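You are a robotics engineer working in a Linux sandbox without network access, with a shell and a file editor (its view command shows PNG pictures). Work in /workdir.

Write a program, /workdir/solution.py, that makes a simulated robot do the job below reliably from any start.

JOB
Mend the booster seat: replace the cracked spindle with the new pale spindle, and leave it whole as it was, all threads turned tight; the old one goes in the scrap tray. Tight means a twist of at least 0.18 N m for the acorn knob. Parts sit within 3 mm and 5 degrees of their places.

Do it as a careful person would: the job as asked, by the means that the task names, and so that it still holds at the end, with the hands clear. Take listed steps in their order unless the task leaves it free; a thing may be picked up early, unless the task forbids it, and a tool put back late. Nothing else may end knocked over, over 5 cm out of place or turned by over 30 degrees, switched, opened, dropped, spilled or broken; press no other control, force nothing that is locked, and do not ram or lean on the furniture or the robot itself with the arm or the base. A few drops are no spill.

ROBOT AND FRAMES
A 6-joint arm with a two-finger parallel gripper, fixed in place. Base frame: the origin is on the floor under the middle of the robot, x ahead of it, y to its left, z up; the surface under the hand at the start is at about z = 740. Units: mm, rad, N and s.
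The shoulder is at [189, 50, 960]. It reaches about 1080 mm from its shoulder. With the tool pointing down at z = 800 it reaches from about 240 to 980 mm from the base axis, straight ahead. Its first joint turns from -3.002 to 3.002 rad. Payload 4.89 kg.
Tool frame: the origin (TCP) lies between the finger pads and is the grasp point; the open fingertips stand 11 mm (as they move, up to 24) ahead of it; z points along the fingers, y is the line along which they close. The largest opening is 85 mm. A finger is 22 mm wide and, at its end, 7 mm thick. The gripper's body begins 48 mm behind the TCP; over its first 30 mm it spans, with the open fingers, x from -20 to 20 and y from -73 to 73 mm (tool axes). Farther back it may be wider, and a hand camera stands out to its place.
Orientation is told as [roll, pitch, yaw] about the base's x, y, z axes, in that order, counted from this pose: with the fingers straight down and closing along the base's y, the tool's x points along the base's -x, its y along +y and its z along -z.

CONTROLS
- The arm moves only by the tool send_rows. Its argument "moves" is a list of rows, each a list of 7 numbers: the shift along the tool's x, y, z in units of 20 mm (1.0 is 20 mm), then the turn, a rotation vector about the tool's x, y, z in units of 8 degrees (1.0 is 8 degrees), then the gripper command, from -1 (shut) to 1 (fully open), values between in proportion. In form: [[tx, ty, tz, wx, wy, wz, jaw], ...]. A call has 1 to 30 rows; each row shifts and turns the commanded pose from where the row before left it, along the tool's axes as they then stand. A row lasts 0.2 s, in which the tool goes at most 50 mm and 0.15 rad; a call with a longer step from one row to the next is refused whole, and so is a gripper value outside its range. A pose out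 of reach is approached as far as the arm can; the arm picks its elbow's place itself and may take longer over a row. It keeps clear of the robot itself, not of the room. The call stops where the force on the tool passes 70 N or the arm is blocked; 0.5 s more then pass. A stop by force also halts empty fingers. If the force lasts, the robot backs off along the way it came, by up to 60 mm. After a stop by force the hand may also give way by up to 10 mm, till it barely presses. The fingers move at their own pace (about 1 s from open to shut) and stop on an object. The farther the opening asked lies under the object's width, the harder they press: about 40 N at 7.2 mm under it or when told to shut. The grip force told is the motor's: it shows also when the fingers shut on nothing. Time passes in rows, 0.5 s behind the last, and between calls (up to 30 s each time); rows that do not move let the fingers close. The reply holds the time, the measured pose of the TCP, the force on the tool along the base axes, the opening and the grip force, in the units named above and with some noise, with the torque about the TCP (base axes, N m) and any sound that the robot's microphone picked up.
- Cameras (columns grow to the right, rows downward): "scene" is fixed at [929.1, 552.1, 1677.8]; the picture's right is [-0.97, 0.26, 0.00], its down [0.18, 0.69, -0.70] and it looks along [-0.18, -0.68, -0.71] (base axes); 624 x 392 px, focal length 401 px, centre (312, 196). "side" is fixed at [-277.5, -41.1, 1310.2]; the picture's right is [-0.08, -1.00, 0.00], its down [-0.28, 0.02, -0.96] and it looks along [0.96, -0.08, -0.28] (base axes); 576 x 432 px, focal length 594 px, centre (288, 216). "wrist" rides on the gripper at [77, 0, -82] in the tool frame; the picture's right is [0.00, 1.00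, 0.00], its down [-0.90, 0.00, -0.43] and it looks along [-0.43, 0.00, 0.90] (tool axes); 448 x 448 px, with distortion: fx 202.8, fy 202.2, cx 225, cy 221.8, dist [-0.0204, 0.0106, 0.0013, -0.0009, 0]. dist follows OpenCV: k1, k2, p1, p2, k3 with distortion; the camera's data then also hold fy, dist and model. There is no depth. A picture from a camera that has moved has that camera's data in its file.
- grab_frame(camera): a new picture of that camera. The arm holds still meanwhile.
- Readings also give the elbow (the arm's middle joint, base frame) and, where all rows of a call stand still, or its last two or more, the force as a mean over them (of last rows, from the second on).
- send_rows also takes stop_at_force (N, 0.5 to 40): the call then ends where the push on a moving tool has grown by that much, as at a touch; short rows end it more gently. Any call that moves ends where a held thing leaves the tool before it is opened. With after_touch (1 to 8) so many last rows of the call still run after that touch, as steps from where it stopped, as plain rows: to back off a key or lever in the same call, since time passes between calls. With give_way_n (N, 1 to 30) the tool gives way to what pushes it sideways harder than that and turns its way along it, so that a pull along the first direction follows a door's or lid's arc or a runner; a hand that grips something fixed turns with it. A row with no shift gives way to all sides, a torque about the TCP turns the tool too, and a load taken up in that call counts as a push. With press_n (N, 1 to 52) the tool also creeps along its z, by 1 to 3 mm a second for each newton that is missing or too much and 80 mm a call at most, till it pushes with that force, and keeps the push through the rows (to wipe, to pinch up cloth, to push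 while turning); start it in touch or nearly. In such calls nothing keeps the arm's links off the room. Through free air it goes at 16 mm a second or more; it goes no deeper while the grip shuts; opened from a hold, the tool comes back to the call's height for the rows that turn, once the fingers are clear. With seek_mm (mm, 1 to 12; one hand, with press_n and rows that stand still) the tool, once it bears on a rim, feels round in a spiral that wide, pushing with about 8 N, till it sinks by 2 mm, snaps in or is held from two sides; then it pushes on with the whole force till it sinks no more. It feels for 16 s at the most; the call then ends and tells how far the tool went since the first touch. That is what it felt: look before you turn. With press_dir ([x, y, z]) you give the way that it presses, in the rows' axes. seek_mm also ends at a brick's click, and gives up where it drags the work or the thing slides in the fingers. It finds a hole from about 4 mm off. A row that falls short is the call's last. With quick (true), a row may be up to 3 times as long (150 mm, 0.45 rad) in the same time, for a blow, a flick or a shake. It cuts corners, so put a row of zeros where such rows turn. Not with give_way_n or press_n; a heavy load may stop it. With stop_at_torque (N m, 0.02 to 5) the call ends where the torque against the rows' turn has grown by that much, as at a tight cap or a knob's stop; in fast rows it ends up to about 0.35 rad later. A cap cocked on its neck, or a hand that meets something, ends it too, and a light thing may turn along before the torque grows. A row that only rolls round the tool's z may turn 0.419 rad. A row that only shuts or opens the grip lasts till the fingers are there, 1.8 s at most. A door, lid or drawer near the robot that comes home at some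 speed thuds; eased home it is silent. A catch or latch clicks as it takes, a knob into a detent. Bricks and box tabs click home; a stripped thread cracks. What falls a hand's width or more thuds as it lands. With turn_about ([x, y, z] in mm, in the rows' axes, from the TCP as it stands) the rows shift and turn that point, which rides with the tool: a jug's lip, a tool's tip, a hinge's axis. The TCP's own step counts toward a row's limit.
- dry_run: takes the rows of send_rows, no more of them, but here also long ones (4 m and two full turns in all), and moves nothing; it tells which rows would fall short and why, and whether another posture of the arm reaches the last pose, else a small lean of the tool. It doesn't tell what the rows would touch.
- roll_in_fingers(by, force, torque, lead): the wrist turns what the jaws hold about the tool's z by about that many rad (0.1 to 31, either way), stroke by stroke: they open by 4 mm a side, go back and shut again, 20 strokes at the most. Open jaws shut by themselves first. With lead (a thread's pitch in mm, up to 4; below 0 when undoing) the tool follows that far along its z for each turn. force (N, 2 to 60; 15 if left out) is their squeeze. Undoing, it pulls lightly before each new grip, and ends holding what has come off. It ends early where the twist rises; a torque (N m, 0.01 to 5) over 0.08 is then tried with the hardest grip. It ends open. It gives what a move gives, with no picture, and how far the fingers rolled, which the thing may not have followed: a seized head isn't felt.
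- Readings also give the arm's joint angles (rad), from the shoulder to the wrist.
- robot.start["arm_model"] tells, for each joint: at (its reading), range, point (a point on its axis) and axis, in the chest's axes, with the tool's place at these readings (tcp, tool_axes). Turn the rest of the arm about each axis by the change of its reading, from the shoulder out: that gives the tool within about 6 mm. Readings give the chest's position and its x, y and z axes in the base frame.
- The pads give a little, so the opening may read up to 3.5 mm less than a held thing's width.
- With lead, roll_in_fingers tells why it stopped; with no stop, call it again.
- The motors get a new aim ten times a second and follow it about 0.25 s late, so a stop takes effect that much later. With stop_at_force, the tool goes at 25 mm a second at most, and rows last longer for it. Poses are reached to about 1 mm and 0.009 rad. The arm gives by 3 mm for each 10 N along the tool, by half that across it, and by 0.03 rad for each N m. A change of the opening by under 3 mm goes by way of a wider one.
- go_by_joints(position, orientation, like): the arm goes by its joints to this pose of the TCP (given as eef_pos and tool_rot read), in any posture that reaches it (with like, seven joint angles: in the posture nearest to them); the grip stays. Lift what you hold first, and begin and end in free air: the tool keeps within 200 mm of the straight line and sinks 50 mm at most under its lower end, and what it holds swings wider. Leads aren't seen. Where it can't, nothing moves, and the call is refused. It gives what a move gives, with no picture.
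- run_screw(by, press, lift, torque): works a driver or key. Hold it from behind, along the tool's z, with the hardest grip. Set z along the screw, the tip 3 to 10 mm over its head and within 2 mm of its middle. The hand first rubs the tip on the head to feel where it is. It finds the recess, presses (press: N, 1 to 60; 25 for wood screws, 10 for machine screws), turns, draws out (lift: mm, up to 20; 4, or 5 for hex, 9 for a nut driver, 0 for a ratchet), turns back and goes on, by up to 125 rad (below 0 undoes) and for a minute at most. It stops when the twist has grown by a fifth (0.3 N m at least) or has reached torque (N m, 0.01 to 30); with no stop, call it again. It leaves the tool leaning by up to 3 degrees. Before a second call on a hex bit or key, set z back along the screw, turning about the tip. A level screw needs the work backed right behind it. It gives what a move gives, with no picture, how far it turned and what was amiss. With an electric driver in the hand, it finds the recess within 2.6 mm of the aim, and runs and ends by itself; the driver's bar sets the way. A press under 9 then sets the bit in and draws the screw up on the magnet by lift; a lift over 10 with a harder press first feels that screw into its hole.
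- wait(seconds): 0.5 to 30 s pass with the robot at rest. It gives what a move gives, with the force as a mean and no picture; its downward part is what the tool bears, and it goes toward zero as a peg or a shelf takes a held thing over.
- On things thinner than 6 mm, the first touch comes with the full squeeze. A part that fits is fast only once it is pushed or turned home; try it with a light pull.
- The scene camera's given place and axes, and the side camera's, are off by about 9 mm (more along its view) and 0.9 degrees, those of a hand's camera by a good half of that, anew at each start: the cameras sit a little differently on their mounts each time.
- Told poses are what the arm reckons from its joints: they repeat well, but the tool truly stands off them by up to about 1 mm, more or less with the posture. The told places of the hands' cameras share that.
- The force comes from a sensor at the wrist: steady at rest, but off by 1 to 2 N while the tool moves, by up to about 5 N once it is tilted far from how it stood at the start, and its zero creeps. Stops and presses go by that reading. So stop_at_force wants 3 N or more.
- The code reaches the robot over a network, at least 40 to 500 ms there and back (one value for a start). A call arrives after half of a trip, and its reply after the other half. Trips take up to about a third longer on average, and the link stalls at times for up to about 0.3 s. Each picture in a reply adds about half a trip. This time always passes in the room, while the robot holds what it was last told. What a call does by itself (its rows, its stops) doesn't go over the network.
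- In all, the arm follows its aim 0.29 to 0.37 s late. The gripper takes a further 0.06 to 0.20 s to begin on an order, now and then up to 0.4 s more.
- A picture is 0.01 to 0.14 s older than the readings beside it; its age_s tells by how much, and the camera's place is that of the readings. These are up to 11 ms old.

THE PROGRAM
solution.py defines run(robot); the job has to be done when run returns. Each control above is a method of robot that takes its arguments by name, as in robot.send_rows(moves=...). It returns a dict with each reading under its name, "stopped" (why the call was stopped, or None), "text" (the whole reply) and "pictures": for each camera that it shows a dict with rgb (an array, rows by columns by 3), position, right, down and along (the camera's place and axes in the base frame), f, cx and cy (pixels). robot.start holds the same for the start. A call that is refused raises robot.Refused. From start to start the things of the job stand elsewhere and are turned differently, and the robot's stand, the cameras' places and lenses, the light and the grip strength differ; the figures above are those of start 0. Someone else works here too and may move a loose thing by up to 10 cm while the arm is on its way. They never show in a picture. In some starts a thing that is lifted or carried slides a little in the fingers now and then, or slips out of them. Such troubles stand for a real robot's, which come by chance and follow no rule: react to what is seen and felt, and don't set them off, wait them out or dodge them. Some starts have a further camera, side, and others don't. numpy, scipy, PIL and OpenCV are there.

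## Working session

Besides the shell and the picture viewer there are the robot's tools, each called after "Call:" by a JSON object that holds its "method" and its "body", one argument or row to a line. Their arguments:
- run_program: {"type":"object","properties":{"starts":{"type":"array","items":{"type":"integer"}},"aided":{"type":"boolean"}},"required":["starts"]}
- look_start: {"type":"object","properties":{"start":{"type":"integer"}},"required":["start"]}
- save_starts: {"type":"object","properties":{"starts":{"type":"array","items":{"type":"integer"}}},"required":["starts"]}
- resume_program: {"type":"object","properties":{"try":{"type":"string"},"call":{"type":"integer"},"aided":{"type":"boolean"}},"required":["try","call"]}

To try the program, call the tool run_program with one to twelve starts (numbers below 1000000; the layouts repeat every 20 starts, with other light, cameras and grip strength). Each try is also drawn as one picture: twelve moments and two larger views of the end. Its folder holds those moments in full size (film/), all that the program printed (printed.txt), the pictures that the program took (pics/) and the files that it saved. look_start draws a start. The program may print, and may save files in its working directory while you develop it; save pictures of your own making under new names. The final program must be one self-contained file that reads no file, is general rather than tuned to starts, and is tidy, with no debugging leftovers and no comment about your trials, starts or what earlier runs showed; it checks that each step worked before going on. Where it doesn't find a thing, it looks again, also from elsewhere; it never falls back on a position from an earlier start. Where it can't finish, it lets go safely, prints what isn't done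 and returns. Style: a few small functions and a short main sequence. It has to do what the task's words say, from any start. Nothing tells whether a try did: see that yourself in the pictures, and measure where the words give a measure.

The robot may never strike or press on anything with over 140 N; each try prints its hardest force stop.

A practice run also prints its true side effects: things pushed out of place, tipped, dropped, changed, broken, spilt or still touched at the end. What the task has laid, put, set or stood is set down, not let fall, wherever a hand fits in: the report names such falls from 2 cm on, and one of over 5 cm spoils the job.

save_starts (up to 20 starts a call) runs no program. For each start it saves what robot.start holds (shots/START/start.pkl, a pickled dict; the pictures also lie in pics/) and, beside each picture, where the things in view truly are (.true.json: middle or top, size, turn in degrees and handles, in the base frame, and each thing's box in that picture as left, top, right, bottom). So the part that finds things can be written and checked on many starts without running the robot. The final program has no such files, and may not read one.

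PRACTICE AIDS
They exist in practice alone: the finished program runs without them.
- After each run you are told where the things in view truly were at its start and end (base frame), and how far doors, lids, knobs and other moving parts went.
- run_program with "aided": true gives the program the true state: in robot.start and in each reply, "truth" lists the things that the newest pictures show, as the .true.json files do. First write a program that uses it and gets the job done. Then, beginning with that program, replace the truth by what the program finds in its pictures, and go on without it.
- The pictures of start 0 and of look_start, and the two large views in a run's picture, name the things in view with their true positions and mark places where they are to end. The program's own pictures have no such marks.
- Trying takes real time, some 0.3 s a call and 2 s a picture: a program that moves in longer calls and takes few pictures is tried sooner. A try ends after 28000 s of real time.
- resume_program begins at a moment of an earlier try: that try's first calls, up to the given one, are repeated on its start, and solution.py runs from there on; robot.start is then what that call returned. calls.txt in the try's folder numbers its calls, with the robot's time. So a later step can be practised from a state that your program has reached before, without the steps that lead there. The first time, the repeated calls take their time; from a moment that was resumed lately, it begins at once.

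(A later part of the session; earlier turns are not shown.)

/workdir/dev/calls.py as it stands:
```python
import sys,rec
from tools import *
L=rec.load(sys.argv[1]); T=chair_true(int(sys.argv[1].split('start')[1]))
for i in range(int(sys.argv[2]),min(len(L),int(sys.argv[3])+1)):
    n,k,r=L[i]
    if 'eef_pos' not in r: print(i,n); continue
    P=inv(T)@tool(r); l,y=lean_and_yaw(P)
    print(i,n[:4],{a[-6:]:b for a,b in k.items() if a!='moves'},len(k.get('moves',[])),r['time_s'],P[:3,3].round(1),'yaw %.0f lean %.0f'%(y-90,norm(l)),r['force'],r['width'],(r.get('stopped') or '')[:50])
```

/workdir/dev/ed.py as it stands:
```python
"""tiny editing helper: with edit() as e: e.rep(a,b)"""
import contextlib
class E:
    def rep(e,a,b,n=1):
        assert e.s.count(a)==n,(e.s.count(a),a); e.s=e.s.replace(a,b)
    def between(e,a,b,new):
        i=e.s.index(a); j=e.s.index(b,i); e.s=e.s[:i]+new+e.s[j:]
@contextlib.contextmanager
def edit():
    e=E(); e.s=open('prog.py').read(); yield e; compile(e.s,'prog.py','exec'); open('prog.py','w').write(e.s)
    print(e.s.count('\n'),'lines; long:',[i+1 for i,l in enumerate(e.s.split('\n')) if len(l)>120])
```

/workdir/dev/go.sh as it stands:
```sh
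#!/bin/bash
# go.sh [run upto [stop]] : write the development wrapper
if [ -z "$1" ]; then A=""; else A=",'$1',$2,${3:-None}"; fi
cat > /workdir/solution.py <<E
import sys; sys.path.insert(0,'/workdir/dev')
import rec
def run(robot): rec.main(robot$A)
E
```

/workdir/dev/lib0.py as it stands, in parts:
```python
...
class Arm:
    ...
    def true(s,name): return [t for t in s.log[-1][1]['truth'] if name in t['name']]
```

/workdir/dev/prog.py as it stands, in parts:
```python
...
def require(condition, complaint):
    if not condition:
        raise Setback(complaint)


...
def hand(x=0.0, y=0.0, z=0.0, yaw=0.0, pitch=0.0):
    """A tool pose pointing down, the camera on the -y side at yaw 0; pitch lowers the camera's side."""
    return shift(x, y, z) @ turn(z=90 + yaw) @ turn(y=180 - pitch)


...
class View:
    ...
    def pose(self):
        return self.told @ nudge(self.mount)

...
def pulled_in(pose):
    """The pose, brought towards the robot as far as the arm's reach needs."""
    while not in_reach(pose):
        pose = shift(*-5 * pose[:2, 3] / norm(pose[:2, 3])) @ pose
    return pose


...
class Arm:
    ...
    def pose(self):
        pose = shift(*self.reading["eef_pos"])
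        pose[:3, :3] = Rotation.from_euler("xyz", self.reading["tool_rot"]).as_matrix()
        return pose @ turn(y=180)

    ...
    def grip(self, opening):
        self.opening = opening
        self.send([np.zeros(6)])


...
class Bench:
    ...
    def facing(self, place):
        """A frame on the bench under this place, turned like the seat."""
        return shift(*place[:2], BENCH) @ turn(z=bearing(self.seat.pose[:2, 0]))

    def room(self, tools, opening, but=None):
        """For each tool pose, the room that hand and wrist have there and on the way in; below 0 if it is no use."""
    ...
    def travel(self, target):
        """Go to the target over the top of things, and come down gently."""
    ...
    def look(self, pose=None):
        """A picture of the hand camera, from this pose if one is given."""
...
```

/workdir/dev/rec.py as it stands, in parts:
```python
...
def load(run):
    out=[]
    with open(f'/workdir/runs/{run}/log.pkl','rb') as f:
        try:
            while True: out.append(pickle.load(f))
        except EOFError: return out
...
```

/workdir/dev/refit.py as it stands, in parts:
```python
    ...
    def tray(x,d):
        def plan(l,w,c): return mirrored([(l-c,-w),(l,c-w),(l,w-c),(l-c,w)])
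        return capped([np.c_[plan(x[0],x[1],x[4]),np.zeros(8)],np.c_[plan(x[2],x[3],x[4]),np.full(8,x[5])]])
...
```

View /workdir/runs/028_start52/film.png

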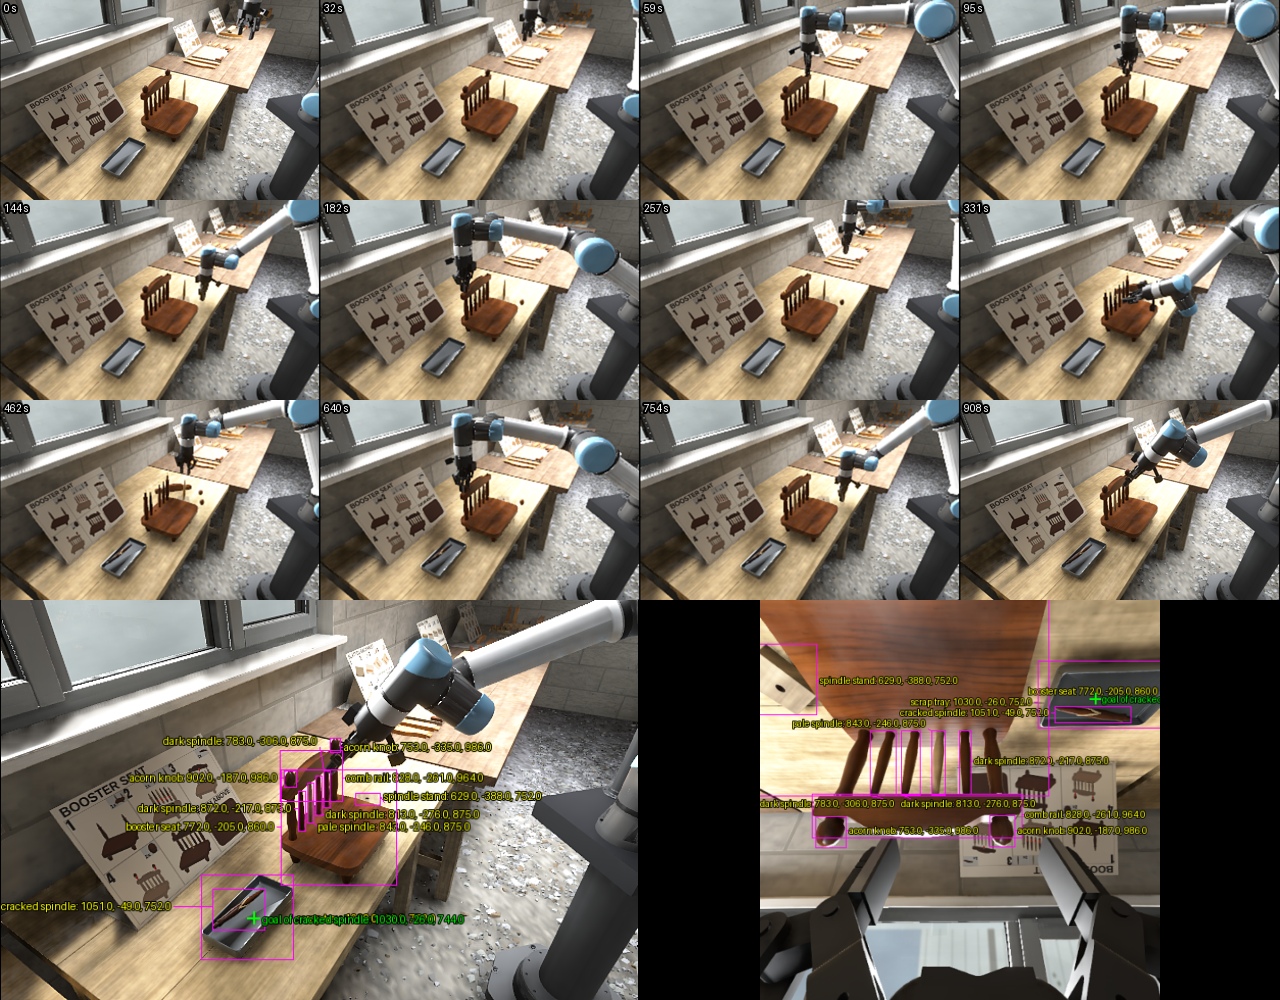

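```bash
cd /workdir/runs/028_start52; ls pics | wc -l; ls pics | grep png | tr '\n' ' '; sed -n 160,215p calls.txt | cut -c1-170
```

```text
140
000_scene.png 000_side.png 000_wrist.png 001_scene.png 004_wrist.png 007_wrist.png 011_wrist.png 015_wrist.png 017_wrist.png 020_wrist.png 022_wrist.png 025_wrist.png 030_wrist.png 035_wrist.png 091_wrist.png 103_wrist.png 108_wrist.png 158_wrist.png 169_wrist.png 175_wrist.png 178_wrist.png 182_wrist.png 194_wrist.png 199_wrist.png 207_wrist.png 210_wrist.png 213_wrist.png 217_wrist.png 223_wrist.png 231_wrist.png 233_wrist.png 235_wrist.png 237_wrist.png 239_wrist.png 243_wrist.png 246_wrist.png 248_wrist.png 250_wrist.png 254_wrist.png 256_wrist.png 260_wrist.png 264_wrist.png 269_wrist.png 273_wrist.png 281_wrist.png 286_wrist.png 293_wrist.png 296_wrist.png 301_wrist.png 306_wrist.png 308_wrist.png 313_wrist.png 321_wrist.png 325_wrist.png 329_wrist.png 335_wrist.png 338_wrist.png 342_wrist.png 347_wrist.png 353_wrist.png 355_wrist.png 361_wrist.png 400_wrist.png 404_wrist.png 408_wrist.png 415_wrist.png 417_wrist.png 423_wrist.png 460_wrist.png 464_wrist.png 160 332.6 s send_rows
161 333.9 s send_rows
162 335.1 s send_rows
163 337.0 s send_rows
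164 337.1 s grab_frame
165 338.8 s send_rows
166 340.9 s send_rows
167 342.2 s send_rows
168 344.2 s send_rows
169 346.7 s send_rows
170 351.2 s send_rows
171 351.2 s grab_frame
172 352.5 s send_rows
173 353.9 s send_rows
174 353.9 s grab_frame
175 358.1 s send_rows
176 369.2 s send_rows
177 369.3 s grab_frame
178 370.6 s send_rows
179 372.7 s send_rows
180 372.8 s grab_frame
181 374.3 s send_rows
182 375.7 s send_rows
183 377.8 s send_rows
184 381.8 s send_rows
185 386.0 s send_rows
186 386.0 s grab_frame
187 387.1 s send_rows
188 388.4 s send_rows
189 390.4 s send_rows
190 391.9 s send_rows
191 393.3 s send_rows
192 397.5 s send_rows
193 397.5 s grab_frame
194 399.5 s send_rows
195 399.6 s grab_frame
196 402.8 s send_rows
197 402.8 s grab_frame
198 405.0 s send_rows
199 405.1 s grab_frame
200 408.5 s send_rows
201 408.5 s grab_frame
202 412.7 s send_rows
203 413.9 s send_rows
204 413.9 s grab_frame
205 415.1 s send_rows
206 419.3 s send_rows
207 419.4 s grab_frame
208 421.8 s send_rows
209 421.8 s grab_frame
210 432.1 s send_rows
211 432.1 s grab_frame
212 433.6 s send_rows
213 438.4 s send_rows
214 438.5 s grab_frame
215 445.5 s send_rows
```

```bash
cd /workdir/runs/028_start52/pics; python3 -c "
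import cv2,numpy as np
ims=[cv2.imread(f'{n}_wrist.png') for n in (210,213,217,256)]
cv2.imwrite('/workdir/v/m.png',np.hstack(ims))"; cd /workdir/dev; grep -h "in tray" ../runs/02[3-7]_*/notes.txt | awk '{print int($5)}' | sort -n | tr '\n' ' '; grep -H "in tray" ../runs/02[67]_*/notes.txt | awk '{print $1,int($5)}' | tr '\n' ' '
```

```text
0 0 0 0 0 0 0 0 0 0 0 0 0 0 0 0 0 0 0 0 0 0 0 544 576 584 588 592 804 808 808 816 832 1172 1244 1272 1280 1292 1324 1404 1408 1420 1476 1500 1504 1512 1524 1528 1568 1592 1592 1596 1620 1628 1640 1656 1660 1660 1664 1676 1680 1692 1700 1708 1724 1740 1760 1768 1768 1784 1804 1808 1820 1884 1896 1968 2032 2032 2096 2196 ../runs/026_start20/notes.txt:183 1820 ../runs/026_start29/notes.txt:183 2032 ../runs/026_start30/notes.txt:185 1740 ../runs/026_start31/notes.txt:186 2032 ../runs/026_start33/notes.txt:185 1804 ../runs/026_start35/notes.txt:183 1760 ../runs/026_start36/notes.txt:186 1528 ../runs/026_start37/notes.txt:184 2196 ../runs/026_start38/notes.txt:184 1784 ../runs/026_start39/notes.txt:186 1808 ../runs/027_start0/notes.txt:184 1768 ../runs/027_start11/notes.txt:184 1968 ../runs/027_start13/notes.txt:184 1244 ../runs/027_start17/notes.txt:184 1596 ../runs/027_start2/notes.txt:191 1708 ../runs/027_start3/notes.txt:223 1676 ../runs/027_start32/notes.txt:207 1512 ../runs/027_start34/notes.txt:185 1404 ../runs/027_start4/notes.txt:183 1592 ../runs/027_start6/notes.txt:226 1592 ../runs/027_start7/notes.txt:200 0 ../runs/027_start7/notes.txt:205 0 ../runs/027_start7/notes.txt:210 0 ../runs/027_start7/notes.txt:215 0 ../runs/027_start7/notes.txt:220 0 ../runs/027_start9/notes.txt:266 1724 
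```

View /workdir/v/m.png

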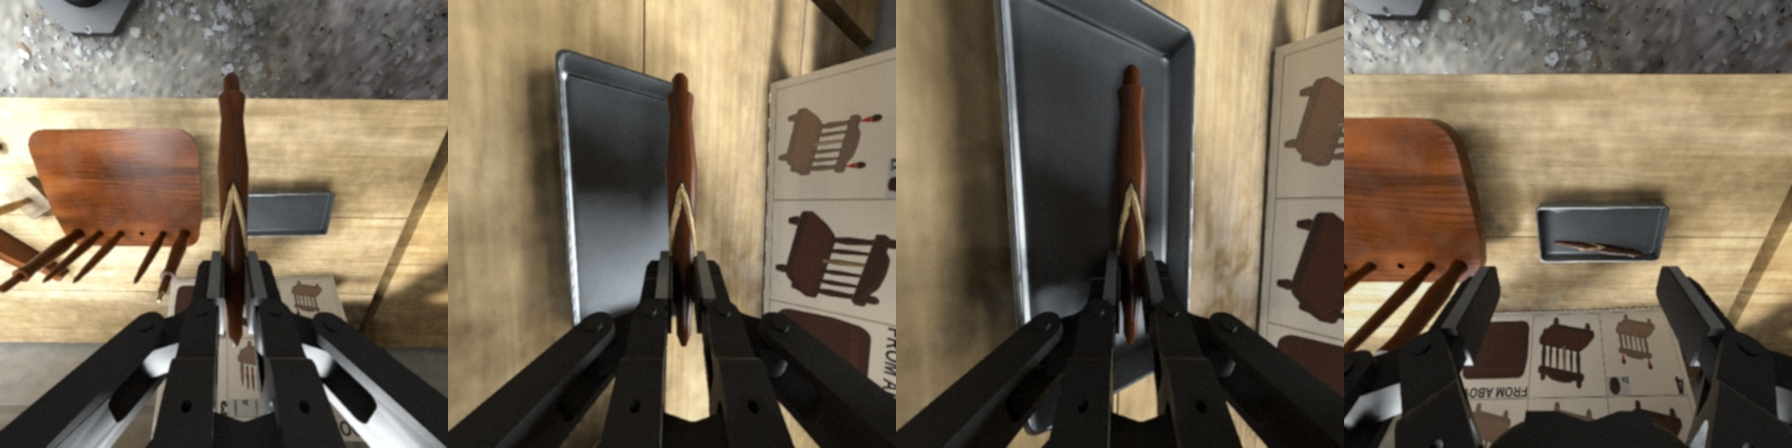

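```bash
cd /workdir/runs/028_start52/pics; python3 -c "
import cv2,numpy as np
ims=[cv2.resize(cv2.imread(f'{n}_wrist.png')[130:330,130:380],None,fx=3,fy=3,interpolation=cv2.INTER_CUBIC) for n in (223,256)]
cv2.imwrite('/workdir/v/m.png',np.hstack(ims))"; cat 223_wrist.json | head -c 600; cd /workdir/dev;  grep -H "in tray" ../runs/02[3-5]_*/notes.txt | awk '$5>1 && $5<1300{print $1,int($5)}' | tr '\n' ' '
```

```text
{"position": [888.0, 54.3, 1051.6], "right": [0.7037, 0.7105, 0.0028], "down": [0.6393, -0.6348, 0.434], "along": [0.3102, -0.3036, -0.9009], "f": 202.8, "cx": 225.0, "cy": 221.8, "fy": 202.2, "dist": [-0.0204, 0.0106, 0.0013, -0.0009, 0], "model": "radial", "age_s": 0.03}../runs/023_start15/notes.txt:183 1272 ../runs/023_start28/notes.txt:181 1172 ../runs/024_start13/notes.txt:196 584 ../runs/024_start13/notes.txt:214 544 ../runs/024_start13/notes.txt:238 588 ../runs/024_start13/notes.txt:250 592 ../runs/024_start13/notes.txt:276 576 ../runs/024_start8/notes.txt:243 1280 ../runs/025_start13/notes.txt:261 1292 ../runs/025_start5/notes.txt:269 804 ../runs/025_start5/notes.txt:274 808 ../runs/025_start5/notes.txt:279 832 ../runs/025_start5/notes.txt:284 808 ../runs/025_start5/notes.txt:289 816 
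```

View /workdir/v/m.png

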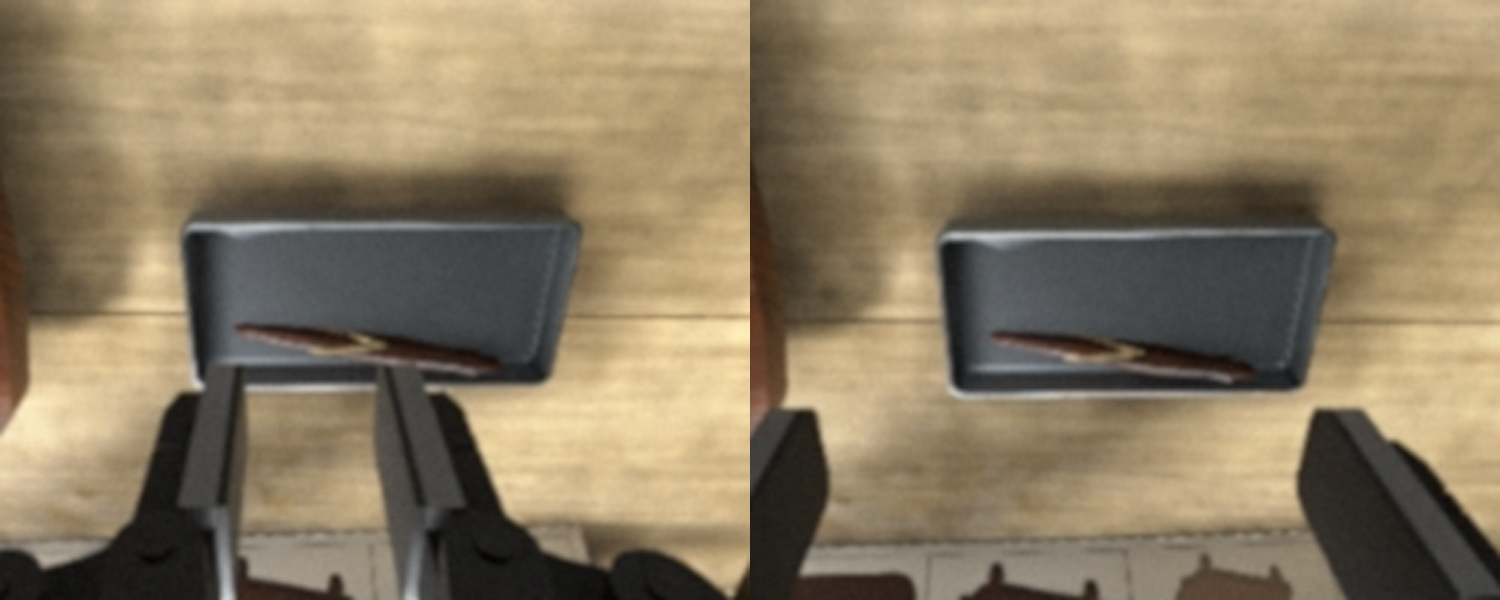

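```bash
cd /workdir/dev; python3 -c "
import json
for t in json.load(open('/workdir/shots/12/pics/000_scene.true.json'))['things']:
    if 'scrap' in t['name'] or 'crack' in t['name']: print(t)
print({k:v for k,v in json.load(open('/workdir/shots/12/pics/000_scene.true.json')).items() if k!='things'})"
python3 calls.py 026_start30 168 186; python3 calls.py 026_start36 168 186; python3 calls.py 026_start39 168 186
```

```text
{'name': 'cracked spindle', 'centre': [841.0, -245.0, 875.0], 'size': [18.0, 18.0, 151.0], 'yaw': -135.0, 'tilt': 0, 'foot_top_z': [800.0, 951.0], 'box': [306, 184, 312, 212]}
{'name': 'scrap', 'top': [1032.0, -28.0, 744.0], 'size': [194.0, 94.0], 'yaw': -133.0}
{'time_s': 0.0}
168 send {} 9 340.2 [-250.4 -142.3  397. ] yaw -0 lean 0 [-0.3, 0.3, -0.2] 13.2 
169 send {'_force': 12} 4 344.6 [-277.7 -113.9  319.7] yaw -0 lean 0 [0.0, -0.3, -0.6] 13.2 
170 grab_frame
171 send {} 2 345.8 [-267.5 -124.9  347.3] yaw -0 lean 0 [0.5, 0.2, -0.2] 13.2 
172 send {} 3 347.1 [-189.5 -121.6  347.2] yaw -0 lean 0 [0.5, -0.3, -0.5] 13.2 
173 grab_frame
174 send {} 16 351.4 [-268.   -18.2  347.7] yaw -82 lean 36 [1.0, -0.5, -1.5] 13.2 
175 send {'_force': 12} 8 362.3 [-267.8  -18.7   95.6] yaw -82 lean 36 [1.5, -0.4, -0.9] 13.2 
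176 grab_frame
177 send {} 2 363.6 [-268.7  -17.7   60.7] yaw -83 lean 35 [1.0, -1.1, -1.1] 13.2 
178 send {'_force': 3} 2 365.9 [-269.   -17.7   32.3] yaw -83 lean 36 [0.7, -0.5, -0.2] 13.2 stopped in row 2: the force on the tool changed by
179 grab_frame
180 send {} 1 367.4 [-269.2  -18.    34.2] yaw -83 lean 36 [1.3, -0.3, 2.4] 25.7 
181 send {} 3 368.7 [-248.2  -46.    80.6] yaw -83 lean 36 [1.4, -0.6, -1.1] 25.7 
182 send {} 7 370.7 [-247.4  -45.1  305. ] yaw -83 lean 36 [1.8, -0.5, -1.4] 25.7 
183 send {} 16 374.6 [-270.7 -101.4  304.4] yaw -0 lean 0 [0.1, 0.3, 0.4] 25.7 
184 send {'_force': 12} 4 378.7 [-290.8  -79.8  229.8] yaw -0 lean 0 [0.2, -0.1, -0.1] 25.7 
185 grab_frame
186 send {} 1 380.4 [-290.8  -79.8  229.9] yaw -0 lean 0 [0.1, 0.2, 0.1] 60.4 
168 send {} 3 344.5 [-21.5 -80.5 212.2] yaw -0 lean 60 [-1.0, 1.0, 0.1] 13.2 
169 send {} 6 346.5 [-22.1 -80.5 396.3] yaw -0 lean 60 [-1.4, 0.8, 0.0] 13.2 
170 send {} 9 349.1 [-273.5 -119.7  396.8] yaw -0 lean 0 [-0.8, -0.3, 0.2] 13.2 
171 send {'_force': 12} 4 353.5 [-302.1  -91.8  319.3] yaw -0 lean 0 [-0.4, 0.3, 0.3] 13.2 
172 grab_frame
173 send {} 2 354.8 [-294.1  -98.8  347.6] yaw -0 lean 0 [0.0, -0.1, 0.1] 13.2 
174 send {} 4 356.3 [-189.6 -124.2  348.5] yaw -0 lean 0 [-0.1, 0.1, -0.2] 13.2 
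175 grab_frame
176 send {} 17 361.0 [-312.1  -66.1  348.8] yaw 87 lean 35 [-1.4, -0.9, -0.1] 13.2 
177 send {'_force': 12} 8 372.3 [-354.4  -24.1   96.6] yaw 87 lean 35 [-1.0, -0.7, 0.2] 13.2 
178 grab_frame
179 send {} 2 373.8 [-354.3  -22.1   61.1] yaw 87 lean 36 [-1.2, -0.4, 0.0] 13.2 
180 send {'_force': 3} 2 376.0 [-354.2  -21.9   32.8] yaw 87 lean 36 [-0.7, -1.1, 0.9] 13.2 stopped in row 2: the force on the tool changed by
181 grab_frame
182 send {} 1 377.5 [-354.3  -22.1   34.7] yaw 87 lean 36 [-1.3, -0.8, 3.3] 25.2 
183 send {} 3 378.9 [-373.6  -50.8   81.2] yaw 87 lean 36 [-0.8, -0.5, -0.6] 25.2 
184 send {} 2 380.0 [-373.8  -50.5  120.4] yaw 87 lean 36 [-1.6, -1.5, -0.1] 25.2 
185 send {} 17 384.3 [-311.6  -59.4  230.1] yaw -0 lean 0 [-0.5, 0.2, 0.4] 25.2 
186 grab_frame
168 send {} 3 405.6 [-20.5 -79.4 213.7] yaw -0 lean 60 [2.1, -1.2, 0.5] 13.2 
169 send {} 6 407.9 [-20.8 -80.6 396.8] yaw -0 lean 60 [2.0, -1.0, 0.0] 13.2 
170 send {} 9 410.8 [-307.9  -83.   395.1] yaw 0 lean 0 [0.1, 0.4, -0.5] 13.2 
171 send {'_force': 12} 3 415.1 [-307.9  -81.3  321.2] yaw 0 lean 0 [-0.1, -0.1, 0.0] 13.2 
172 grab_frame
173 send {} 2 417.3 [-307.8  -81.5  342.5] yaw 0 lean 0 [0.0, 0.3, -0.7] 13.2 
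174 send {} 5 419.4 [-188.2 -121.6  343.6] yaw 0 lean 0 [0.2, 0.2, -0.2] 13.2 
175 grab_frame
176 send {} 15 424.5 [-338.8  -31.7  342.1] yaw 90 lean 22 [0.6, -0.5, -0.4] 13.2 
177 send {'_force': 12} 8 435.5 [-349.7  -21.2   98.4] yaw 90 lean 22 [1.1, -0.8, -0.2] 13.2 
178 grab_frame
179 send {} 2 437.8 [-351.3  -21.3   63.5] yaw -270 lean 22 [1.6, -0.3, 0.1] 13.2 
180 send {'_force': 3} 2 440.6 [-352.  -21.   32.] yaw -270 lean 22 [1.4, -0.3, 0.6] 13.2 stopped in row 2: the force on the tool changed by
181 grab_frame
182 send {} 1 443.1 [-351.5  -21.    33.2] yaw 90 lean 22 [2.5, -0.1, 2.4] 25.2 
183 send {} 3 444.8 [-367.8  -36.9   87.5] yaw -270 lean 22 [1.1, -0.6, -0.8] 25.2 
184 send {} 2 446.2 [-367.7  -36.3  119.1] yaw -270 lean 22 [1.1, -0.5, -0.2] 25.2 
185 send {} 15 450.3 [-311.1  -58.9  230.3] yaw 0 lean 0 [0.6, 0.0, 0.0] 25.2 
186 grab_frame
```

```bash
cd /workdir/dev; python3 - <<'E'
from ed import edit
with edit() as e:
    e.rep('''    view = bench.look(bench.facing(tray.pose[:3, 3]) @ hand(0, -40, 230))
''','''    bench.travel(pulled_in(bench.facing(tray.pose[:3, 3]) @ hand(0, -40, 230)))
    bench.arm.grip(85)
    view = bench.look()
''')
    e.rep('''    """See from two sides that each part sits in its place."""''','''    """See from two sides that each part sits in its place, and take the hand well away."""''')
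    e.rep('''f"the {part.name} is not in its place")
''','''f"the {part.name} is not in its place")
    bench.travel(pulled_in(seat.pose @ hand(0, -150, 400)))
''')
E
python3 - <<'E'
import rec,glob
for run in ['026_start20','026_start29']:
    for i,(n,k,r) in enumerate(rec.load(run)):
        if n=='roll_in_fingers': print(run,i,r['stopped'],r.get('fingers rolled'),r['ft_torque'])
print(r['text'][:0]); 
L=rec.load('026_start29'); print([r['text'] for n,k,r in L if n=='roll_in_fingers'][-2])
E
grep -h "turns" ../runs/02[67]_*/notes.txt | awk '{print $6}' | sort -n | tr '\n' ' '; grep -h inspect ../runs/026_start29/notes.txt
```

```text
1370 lines; long: []
026_start20 292 the twist at the wrist rose to the torque asked for 7.173 [-0.07, 0.2, 0.01]
026_start20 293 the twist at the wrist rose to the torque asked for 0.0 [-0.04, 0.18, 0.0]
026_start20 350 the twist at the wrist rose to the torque asked for 6.72 [-0.02, 0.16, 0.01]
026_start20 351 the twist at the wrist rose to the torque asked for 0.017 [0.0, 0.18, 0.02]
026_start29 293 the twist at the wrist rose to the torque asked for 9.844 [0.02, 0.0, 0.0]
026_start29 294 the twist at the wrist rose to the torque asked for 0.0 [0.01, 0.02, 0.01]
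026_start29 348 the twist at the wrist rose to the torque asked for 9.285 [0.05, 0.06, 0.0]
026_start29 349 the twist at the wrist rose to the torque asked for 0.0 [0.03, 0.0, 0.0]

time_s: 950.4
eef_pos: [643.6, -300.2, 1001.6]
tool_rot: [0.003, -0.014, -0.871]
force: [0.4, -0.2, 0.4]
mean force: [0.37, -0.14, 0.3]
ft_torque: [0.05, 0.06, 0.0]
width: 40.7
grip_force: 0.0
joint angles: [-0.681, 0.393, 0.0, 1.464, 1.871, 1.571, 0.19]
elbow: [191.1, -97.0, 1353.0]
chest position: [-0.0, -0.1, 959.9]
chest axes: [[1.0, 0.0, 0.0], [0.0, 1.0, 0.0], [0.0, 0.0, 1.0]]
fingers rolled: 9.285
strokes: 6
stopped: the twist at the wrist rose to the torque asked for
5.93 5.94 5.94 5.95 5.95 5.95 5.95 5.95 5.95 5.95 5.95 5.95 5.95 5.96 5.97 5.97 5.97 5.98 6.08 6.09 6.09 6.09 6.09 6.24 6.24 6.24 6.29 6.31 6.31 6.36 6.38 6.49 6.52 6.65 6.65 6.72 6.73 6.80 6.95 359 979s inspect new spindle 0.94  [ 0.   0.   0.   1.2 -0.2 -0. ]
359 979s inspect rail 0.93  [0.  0.  0.2 0.  0.  0. ]
359 979s inspect right knob 0.70  [-0.   0.  -1.4  0.   0.   0. ]
359 979s inspect left knob 0.85  [-0.   0.   0.3  0.   0.  -0. ]
359 979s inspect spindle 1.00  [ 0.   0.   0.   0.5  0.  -0. ]
359 979s inspect spindle 0.98  [ 0.   0.   0.   0.2 -0.   0. ]
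359 979s inspect spindle 0.97  [0. 0. 0. 0. 0. 0.]
```

```bash
cd /workdir/dev; python3 - <<'E'
from ed import edit
with edit() as e:
    e.rep('require(room.max() > 0, "there is no room for the hand")','require(room.max() > -5, "there is no room for the hand")')
    e.rep('"""Centres and radii of spheres that cover the hand, its camera and the wrist."""','"""Centres and radii of spheres that cover the hand, its camera and the wrist, with about 6 mm to spare."""')
    e.rep('and on the way in; below 0 if it is no use."""','and on the way in; -99 if it is no use."""')
E
cp prog.py prog_v11.py; ./go.sh; python3 - <<'E'
import rec,glob,collections,re
c=collections.Counter()
for p in sorted(glob.glob('/workdir/runs/026_*')):
    for n,k,r in rec.load(p.split('/')[-1]):
        for l in r['text'].split('\n'):
            key=l.split(':')[0]
            if key not in ('time_s','eef_pos','tool_rot','force','mean force','ft_torque','width','grip_force','joint angles','elbow','chest position','chest axes','fingers rolled','strokes',''): c[re.sub(r'[-\d.]+','#',l)[:110]]+=1
for k,v in c.most_common(25): print(v,k)
E
```

```text
1370 lines; long: []
3263 joints allow a turn about the tool's z of: [#, #]
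562 taken
93 stopped in row #: the force on the tool changed by as much as was asked; the commanded pose now lies on the ro
40 stopped: the twist at the wrist rose to the torque asked for
6 out of reach, approached as far as the arm can: row # (row #: joint # at its end (# is at the shoulder); short
```

Call:
{"method": "run_program", "body": {
  "starts": [49,51,53,55,56,57,58,59,60,61,62,63]
}}

```text
start 49: the program ran to its end; ended at 799 s after 366 calls; force stops 0; side effects: none; picture: runs/029_start49/film.png
truly, at the start (base frame, mm): dark spindle middle [764.0, -180.0, 875.0], turned -135.0 degrees; pale spindle middle [590.0, -486.0, 825.0], turned -168.0 degrees; dark spindle middle [705.0, -240.0, 875.0], turned -135.0 degrees; dark spindle middle [675.0, -269.0, 875.0], turned -135.0 degrees; comb rail middle [720.0, -225.0, 964.0], turned -135.0 degrees; acorn knob middle [794.0, -150.0, 986.0], turned -135.0 degrees; acorn knob middle [646.0, -299.0, 986.0], turned -135.0 degrees; cracked spindle middle [735.0, -210.0, 875.0], turned -135.0 degrees; scrap top [926.0, 7.0, 744.0], turned -133.0 degrees
truly, at the end (base frame, mm): dark spindle middle [765.0, -183.0, 875.0], turned -135.0 degrees; pale spindle middle [735.0, -212.0, 875.0], turned -168.0 degrees; dark spindle middle [705.0, -242.0, 875.0], turned -135.0 degrees; dark spindle middle [675.0, -271.0, 875.0], turned -135.0 degrees; comb rail middle [720.0, -227.0, 964.0], turned -135.0 degrees; acorn knob middle [795.0, -153.0, 986.0], turned 23.0 degrees; acorn knob middle [645.0, -301.0, 986.0], turned 77.0 degrees; cracked spindle middle [948.0, -10.0, 752.0], turned 149.0 degrees; scrap top [925.0, 9.0, 744.0], turned -132.0 degrees; booster seat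 middle [665.0, -171.0, 860.0], turned -135.0 degrees
The seat is mended and the cracked spindle lies in the tray.
calls 366 real 1075

start 51: the program ran to its end; ended at 936 s after 369 calls; force stops 0; side effects: none; picture: runs/029_start51/film.png
truly, at the start (base frame, mm): dark spindle middle [764.0, -322.0, 875.0], turned -135.0 degrees; pale spindle middle [527.0, -502.0, 825.0], turned -163.0 degrees; dark spindle middle [705.0, -381.0, 875.0], turned -135.0 degrees; dark spindle middle [675.0, -411.0, 875.0], turned -135.0 degrees; comb rail middle [720.0, -366.0, 964.0], turned -135.0 degrees; acorn knob middle [794.0, -292.0, 986.0], turned -135.0 degrees; acorn knob middle [646.0, -440.0, 986.0], turned -135.0 degrees; cracked spindle middle [735.0, -351.0, 875.0], turned -135.0 degrees; scrap top [926.0, -134.0, 744.0], turned -133.0 degrees
truly, at the end (base frame, mm): dark spindle middle [765.0, -322.0, 875.0], turned -135.0 degrees; pale spindle middle [735.0, -351.0, 875.0], turned -163.0 degrees; dark spindle middle [705.0, -381.0, 875.0], turned -135.0 degrees; dark spindle middle [675.0, -411.0, 875.0], turned -135.0 degrees; comb rail middle [720.0, -366.0, 964.0], turned -135.0 degrees; acorn knob middle [795.0, -292.0, 986.0], turned 147.0 degrees; acorn knob middle [646.0, -440.0, 986.0], turned 150.0 degrees; cracked spindle middle [927.0, -131.0, 752.0], turned -41.0 degrees; scrap top [925.0, -133.0, 744.0], turned -132.0 degrees; booster seat middle [664.0, -310.0, 860.0], turned -135.0 degrees
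The seat is mended and the cracked spindle lies in the tray.
calls 369 real 1193

start 53: the program ran to its end; ended at 811 s after 375 calls; force stops 0; side effects: none; picture: runs/029_start53/film.png
truly, at the start (base frame, mm): dark spindle middle [764.0, -251.0, 875.0], turned -135.0 degrees; pale spindle middle [516.0, -427.0, 825.0], turned -153.0 degrees; dark spindle middle [705.0, -310.0, 875.0], turned -135.0 degrees; dark spindle middle [675.0, -340.0, 875.0], turned -135.0 degrees; comb rail middle [720.0, -295.0, 964.0], turned -135.0 degrees; acorn knob middle [794.0, -221.0, 986.0], turned -135.0 degrees; acorn knob middle [646.0, -370.0, 986.0], turned -135.0 degrees; cracked spindle middle [735.0, -281.0, 875.0], turned -135.0 degrees; scrap top [926.0, -63.0, 744.0], turned -133.0 degrees
truly, at the end (base frame, mm): dark spindle middle [765.0, -252.0, 875.0], turned -135.0 degrees; pale spindle middle [735.0, -281.0, 876.0], turned -152.0 degrees; dark spindle middle [705.0, -311.0, 875.0], turned -135.0 degrees; dark spindle middle [676.0, -341.0, 875.0], turned -135.0 degrees; comb rail middle [720.0, -296.0, 964.0], turned -135.0 degrees; acorn knob middle [794.0, -222.0, 986.0], turned 157.0 degrees; acorn knob middle [646.0, -370.0, 986.0], turned 149.0 degrees; cracked spindle middle [951.0, -79.0, 752.0], turned 148.0 degrees; scrap top [925.0, -61.0, 744.0], turned -132.0 degrees; booster seat middle [664.0, -240.0, 860.0], turned -135.0 degrees
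The seat is mended and the cracked spindle lies in the tray.
calls 375 real 1050

start 55: the program ran to its end; ended at 759 s after 367 calls; force stops 0; side effects: none; picture: runs/029_start55/film.png
truly, at the start (base frame, mm): dark spindle middle [800.0, -286.0, 875.0], turned -135.0 degrees; pale spindle middle [478.0, -399.0, 825.0], turned -152.0 degrees; dark spindle middle [740.0, -346.0, 875.0], turned -135.0 degrees; dark spindle middle [711.0, -375.0, 875.0], turned -135.0 degrees; comb rail middle [755.0, -331.0, 964.0], turned -135.0 degrees; acorn knob middle [829.0, -257.0, 986.0], turned -135.0 degrees; acorn knob middle [681.0, -405.0, 986.0], turned -135.0 degrees; cracked spindle middle [770.0, -316.0, 875.0], turned -135.0 degrees; scrap top [962.0, -99.0, 744.0], turned -133.0 degrees; booster seat middle [699.0, -275.0, 860.0], turned -135.0 degrees
truly, at the end (base frame, mm): dark spindle middle [799.0, -286.0, 875.0], turned -135.0 degrees; pale spindle middle [770.0, -316.0, 875.0], turned -152.0 degrees; dark spindle middle [740.0, -346.0, 875.0], turned -135.0 degrees; dark spindle middle [710.0, -376.0, 875.0], turned -135.0 degrees; comb rail middle [755.0, -331.0, 964.0], turned -135.0 degrees; acorn knob middle [829.0, -257.0, 986.0], turned 153.0 degrees; acorn knob middle [681.0, -405.0, 986.0], turned 154.0 degrees; cracked spindle middle [963.0, -103.0, 752.0], turned 136.0 degrees; scrap top [961.0, -98.0, 744.0], turned -133.0 degrees; booster seat middle [699.0, -275.0, 860.0], turned -135.0 degrees
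The seat is mended and the cracked spindle lies in the tray.
calls 367 real 992

start 56: the program ran to its end; ended at 816 s after 372 calls; force stops 0; side effects: none; picture: runs/029_start56/film.png
truly, at the start (base frame, mm): dark spindle middle [800.0, -216.0, 875.0], turned -135.0 degrees; pale spindle middle [604.0, -440.0, 825.0], turned -153.0 degrees; dark spindle middle [740.0, -275.0, 875.0], turned -135.0 degrees; dark spindle middle [711.0, -305.0, 875.0], turned -135.0 degrees; comb rail middle [755.0, -260.0, 964.0], turned -135.0 degrees; acorn knob middle [829.0, -186.0, 986.0], turned -135.0 degrees; acorn knob middle [681.0, -334.0, 986.0], turned -135.0 degrees; cracked spindle middle [770.0, -245.0, 875.0], turned -135.0 degrees; scrap top [962.0, -28.0, 744.0], turned -133.0 degrees
truly, at the end (base frame, mm): dark spindle middle [799.0, -216.0, 875.0], turned -135.0 degrees; pale spindle middle [770.0, -246.0, 875.0], turned -154.0 degrees; dark spindle middle [740.0, -276.0, 875.0], turned -135.0 degrees; dark spindle middle [710.0, -306.0, 875.0], turned -135.0 degrees; comb rail middle [755.0, -261.0, 964.0], turned -135.0 degrees; acorn knob middle [829.0, -187.0, 986.0], turned 87.0 degrees; acorn knob middle [681.0, -335.0, 986.0], turned 85.0 degrees; cracked spindle middle [984.0, -44.0, 752.0], turned 149.0 degrees; scrap top [960.0, -26.0, 744.0], turned -132.0 degrees; booster seat middle [699.0, -205.0, 860.0], turned -135.0 degrees
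The seat is mended and the cracked spindle lies in the tray.
calls 372 real 1098

start 57: the program ran to its end; ended at 788 s after 366 calls; force stops 0; side effects: none; picture: runs/029_start57/film.png
truly, at the start (base frame, mm): dark spindle middle [623.0, -251.0, 875.0], turned -135.0 degrees; pale spindle middle [431.0, -546.0, 825.0], turned -106.0 degrees; dark spindle middle [564.0, -310.0, 875.0], turned -135.0 degrees; dark spindle middle [534.0, -340.0, 875.0], turned -135.0 degrees; comb rail middle [578.0, -295.0, 964.0], turned -135.0 degrees; acorn knob middle [653.0, -221.0, 986.0], turned -135.0 degrees; acorn knob middle [504.0, -370.0, 986.0], turned -135.0 degrees; cracked spindle middle [593.0, -281.0, 875.0], turned -135.0 degrees; scrap top [785.0, -63.0, 744.0], turned -133.0 degrees
truly, at the end (base frame, mm): dark spindle middle [622.0, -252.0, 875.0], turned -135.0 degrees; pale spindle middle [592.0, -281.0, 875.0], turned -107.0 degrees; dark spindle middle [563.0, -311.0, 875.0], turned -135.0 degrees; dark spindle middle [533.0, -341.0, 875.0], turned -135.0 degrees; comb rail middle [577.0, -297.0, 964.0], turned -135.0 degrees; acorn knob middle [652.0, -222.0, 986.0], turned 53.0 degrees; acorn knob middle [504.0, -371.0, 986.0], turned 160.0 degrees; cracked spindle middle [783.0, -60.0, 752.0], turned -43.0 degrees; scrap top [785.0, -64.0, 744.0], turned -133.0 degrees; booster seat middle [522.0, -241.0, 860.0], turned -135.0 degrees
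The seat is mended and the cracked spindle lies in the tray.
calls 366 real 1010

start 58: the program ran to its end; ended at 866 s after 380 calls; force stops 0; side effects: none; picture: runs/029_start58/film.png
truly, at the start (base frame, mm): dark spindle middle [800.0, -145.0, 875.0], turned -135.0 degrees; pale spindle middle [458.0, -270.0, 825.0], turned -139.0 degrees; dark spindle middle [740.0, -204.0, 875.0], turned -135.0 degrees; dark spindle middle [711.0, -234.0, 875.0], turned -135.0 degrees; comb rail middle [755.0, -190.0, 964.0], turned -135.0 degrees; acorn knob middle [829.0, -115.0, 986.0], turned -135.0 degrees; acorn knob middle [681.0, -264.0, 986.0], turned -135.0 degrees; cracked spindle middle [770.0, -175.0, 875.0], turned -135.0 degrees; scrap top [962.0, 42.0, 744.0], turned -133.0 degrees
truly, at the end (base frame, mm): dark spindle middle [800.0, -147.0, 875.0], turned -135.0 degrees; pale spindle middle [770.0, -177.0, 875.0], turned -140.0 degrees; dark spindle middle [740.0, -206.0, 875.0], turned -135.0 degrees; dark spindle middle [711.0, -236.0, 875.0], turned -135.0 degrees; comb rail middle [755.0, -192.0, 964.0], turned -135.0 degrees; acorn knob middle [830.0, -117.0, 986.0], turned -10.0 degrees; acorn knob middle [681.0, -265.0, 986.0], turned -41.0 degrees; cracked spindle middle [976.0, 25.0, 752.0], turned 140.0 degrees; scrap top [960.0, 44.0, 744.0], turned -134.0 degrees; booster seat middle [700.0, -135.0, 860.0], turned -135.0 degrees
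The seat is mended and the cracked spindle lies in the tray.
calls 380 real 1117

start 59: the program ran to its end; ended at 805 s after 367 calls; force stops 0; side effects: none; picture: runs/029_start59/film.png
truly, at the start (base frame, mm): dark spindle middle [729.0, -286.0, 875.0], turned -135.0 degrees; pale spindle middle [480.0, -453.0, 825.0], turned -104.0 degrees; dark spindle middle [670.0, -346.0, 875.0], turned -135.0 degrees; dark spindle middle [640.0, -375.0, 875.0], turned -135.0 degrees; comb rail middle [685.0, -331.0, 964.0], turned -135.0 degrees; acorn knob middle [759.0, -257.0, 986.0], turned -135.0 degrees; acorn knob middle [610.0, -405.0, 986.0], turned -135.0 degrees; cracked spindle middle [699.0, -316.0, 875.0], turned -135.0 degrees; scrap top [891.0, -99.0, 744.0], turned -133.0 degrees
truly, at the end (base frame, mm): dark spindle middle [730.0, -286.0, 875.0], turned -135.0 degrees; pale spindle middle [700.0, -316.0, 875.0], turned -105.0 degrees; dark spindle middle [670.0, -346.0, 875.0], turned -135.0 degrees; dark spindle middle [641.0, -376.0, 875.0], turned -135.0 degrees; comb rail middle [685.0, -331.0, 964.0], turned -135.0 degrees; acorn knob middle [760.0, -257.0, 986.0], turned 150.0 degrees; acorn knob middle [611.0, -405.0, 986.0], turned 155.0 degrees; cracked spindle middle [896.0, -100.0, 752.0], turned -41.0 degrees; scrap top [890.0, -98.0, 744.0], turned -133.0 degrees; booster seat middle [629.0, -275.0, 860.0], turned -135.0 degrees
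The seat is mended and the cracked spindle lies in the tray.
calls 367 real 1038

start 60: the program ran to its end; ended at 877 s after 382 calls; force stops 0; side effects: none; picture: runs/029_start60/film.png
truly, at the start (base frame, mm): dark spindle middle [729.0, -145.0, 875.0], turned -135.0 degrees; pale spindle middle [541.0, -445.0, 825.0], turned -127.0 degrees; dark spindle middle [670.0, -204.0, 875.0], turned -135.0 degrees; dark spindle middle [640.0, -234.0, 875.0], turned -135.0 degrees; comb rail middle [684.0, -190.0, 964.0], turned -135.0 degrees; acorn knob middle [759.0, -115.0, 986.0], turned -135.0 degrees; acorn knob middle [610.0, -264.0, 986.0], turned -135.0 degrees; cracked spindle middle [699.0, -175.0, 875.0], turned -135.0 degrees; scrap top [891.0, 42.0, 744.0], turned -133.0 degrees
truly, at the end (base frame, mm): dark spindle middle [729.0, -146.0, 875.0], turned -135.0 degrees; pale spindle middle [699.0, -176.0, 875.0], turned -126.0 degrees; dark spindle middle [669.0, -206.0, 875.0], turned -135.0 degrees; dark spindle middle [639.0, -235.0, 875.0], turned -135.0 degrees; comb rail middle [684.0, -191.0, 964.0], turned -135.0 degrees; acorn knob middle [759.0, -117.0, 986.0], turned 86.0 degrees; acorn knob middle [609.0, -265.0, 986.0], turned 161.0 degrees; cracked spindle middle [895.0, 38.0, 752.0], turned -42.0 degrees; scrap top [891.0, 43.0, 744.0], turned -133.0 degrees; booster seat middle [628.0, -135.0, 860.0], turned -135.0 degrees
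screw_on_left_knob: the left knob is not where it was
The seat is mended and the cracked spindle lies in the tray.
calls 382 real 1151

start 61: the program ran to its end; ended at 820 s after 383 calls; force stops 0; side effects: none; picture: runs/029_start61/film.png
truly, at the start (base frame, mm): dark spindle middle [694.0, -180.0, 875.0], turned -135.0 degrees; pale spindle middle [396.0, -358.0, 825.0], turned -102.0 degrees; dark spindle middle [634.0, -240.0, 875.0], turned -135.0 degrees; dark spindle middle [605.0, -269.0, 875.0], turned -135.0 degrees; comb rail middle [649.0, -225.0, 964.0], turned -135.0 degrees; acorn knob middle [723.0, -151.0, 986.0], turned -135.0 degrees; acorn knob middle [575.0, -299.0, 986.0], turned -135.0 degrees; cracked spindle middle [664.0, -210.0, 875.0], turned -135.0 degrees; scrap top [856.0, 7.0, 744.0], turned -133.0 degrees
truly, at the end (base frame, mm): dark spindle middle [694.0, -181.0, 875.0], turned -135.0 degrees; pale spindle middle [664.0, -210.0, 875.0], turned -102.0 degrees; dark spindle middle [634.0, -240.0, 875.0], turned -135.0 degrees; dark spindle middle [604.0, -270.0, 875.0], turned -135.0 degrees; comb rail middle [649.0, -225.0, 964.0], turned -135.0 degrees; acorn knob middle [723.0, -151.0, 986.0], turned -10.0 degrees; acorn knob middle [575.0, -299.0, 986.0], turned 152.0 degrees; cracked spindle middle [853.0, 9.0, 752.0], turned -43.0 degrees; scrap top [856.0, 7.0, 744.0], turned -133.0 degrees; booster seat middle [593.0, -169.0, 860.0], turned -135.0 degrees
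scrap_cracked_spindle: the tray was not found
The seat is mended and the cracked spindle lies in the tray.
calls 383 real 1109

start 62: the program ran to its end; ended at 865 s after 366 calls; force stops 0; side effects: none; picture: runs/029_start62/film.png
truly, at the start (base frame, mm): dark spindle middle [800.0, -216.0, 875.0], turned -135.0 degrees; pale spindle middle [591.0, -393.0, 825.0], turned -123.0 degrees; dark spindle middle [740.0, -275.0, 875.0], turned -135.0 degrees; dark spindle middle [711.0, -305.0, 875.0], turned -135.0 degrees; comb rail middle [755.0, -260.0, 964.0], turned -135.0 degrees; acorn knob middle [829.0, -186.0, 986.0], turned -135.0 degrees; acorn knob middle [681.0, -334.0, 986.0], turned -135.0 degrees; cracked spindle middle [770.0, -245.0, 875.0], turned -135.0 degrees; scrap top [962.0, -28.0, 744.0], turned -133.0 degrees
truly, at the end (base frame, mm): dark spindle middle [799.0, -216.0, 875.0], turned -135.0 degrees; pale spindle middle [769.0, -245.0, 875.0], turned -124.0 degrees; dark spindle middle [740.0, -275.0, 875.0], turned -135.0 degrees; dark spindle middle [710.0, -305.0, 875.0], turned -135.0 degrees; comb rail middle [755.0, -260.0, 964.0], turned -135.0 degrees; acorn knob middle [829.0, -187.0, 986.0], turned -89.0 degrees; acorn knob middle [680.0, -334.0, 986.0], turned 150.0 degrees; cracked spindle middle [985.0, -44.0, 752.0], turned 150.0 degrees; scrap top [960.0, -26.0, 744.0], turned -132.0 degrees; booster seat middle [699.0, -204.0, 860.0], turned -135.0 degrees
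The seat is mended and the cracked spindle lies in the tray.
calls 366 real 1081

start 63: the program ran to its end; ended at 886 s after 371 calls; force stops 0; side effects: none; picture: runs/029_start63/film.png
truly, at the start (base frame, mm): dark spindle middle [694.0, -251.0, 875.0], turned -135.0 degrees; pale spindle middle [451.0, -463.0, 825.0], turned -120.0 degrees; dark spindle middle [634.0, -310.0, 875.0], turned -135.0 degrees; dark spindle middle [605.0, -340.0, 875.0], turned -135.0 degrees; comb rail middle [649.0, -295.0, 964.0], turned -135.0 degrees; acorn knob middle [723.0, -221.0, 986.0], turned -135.0 degrees; acorn knob middle [575.0, -370.0, 986.0], turned -135.0 degrees; cracked spindle middle [664.0, -281.0, 875.0], turned -135.0 degrees; scrap top [856.0, -63.0, 744.0], turned -133.0 degrees
truly, at the end (base frame, mm): dark spindle middle [694.0, -251.0, 875.0], turned -135.0 degrees; pale spindle middle [664.0, -281.0, 875.0], turned -121.0 degrees; dark spindle middle [635.0, -311.0, 875.0], turned -135.0 degrees; dark spindle middle [605.0, -341.0, 875.0], turned -135.0 degrees; comb rail middle [649.0, -296.0, 964.0], turned -135.0 degrees; acorn knob middle [723.0, -221.0, 986.0], turned 156.0 degrees; acorn knob middle [575.0, -371.0, 986.0], turned 72.0 degrees; cracked spindle middle [857.0, -62.0, 752.0], turned -43.0 degrees; scrap top [856.0, -64.0, 744.0], turned -133.0 degrees; booster seat middle [593.0, -240.0, 860.0], turned -135.0 degrees
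The seat is mended and the cracked spindle lies in the tray.
calls 371 real 1153
```

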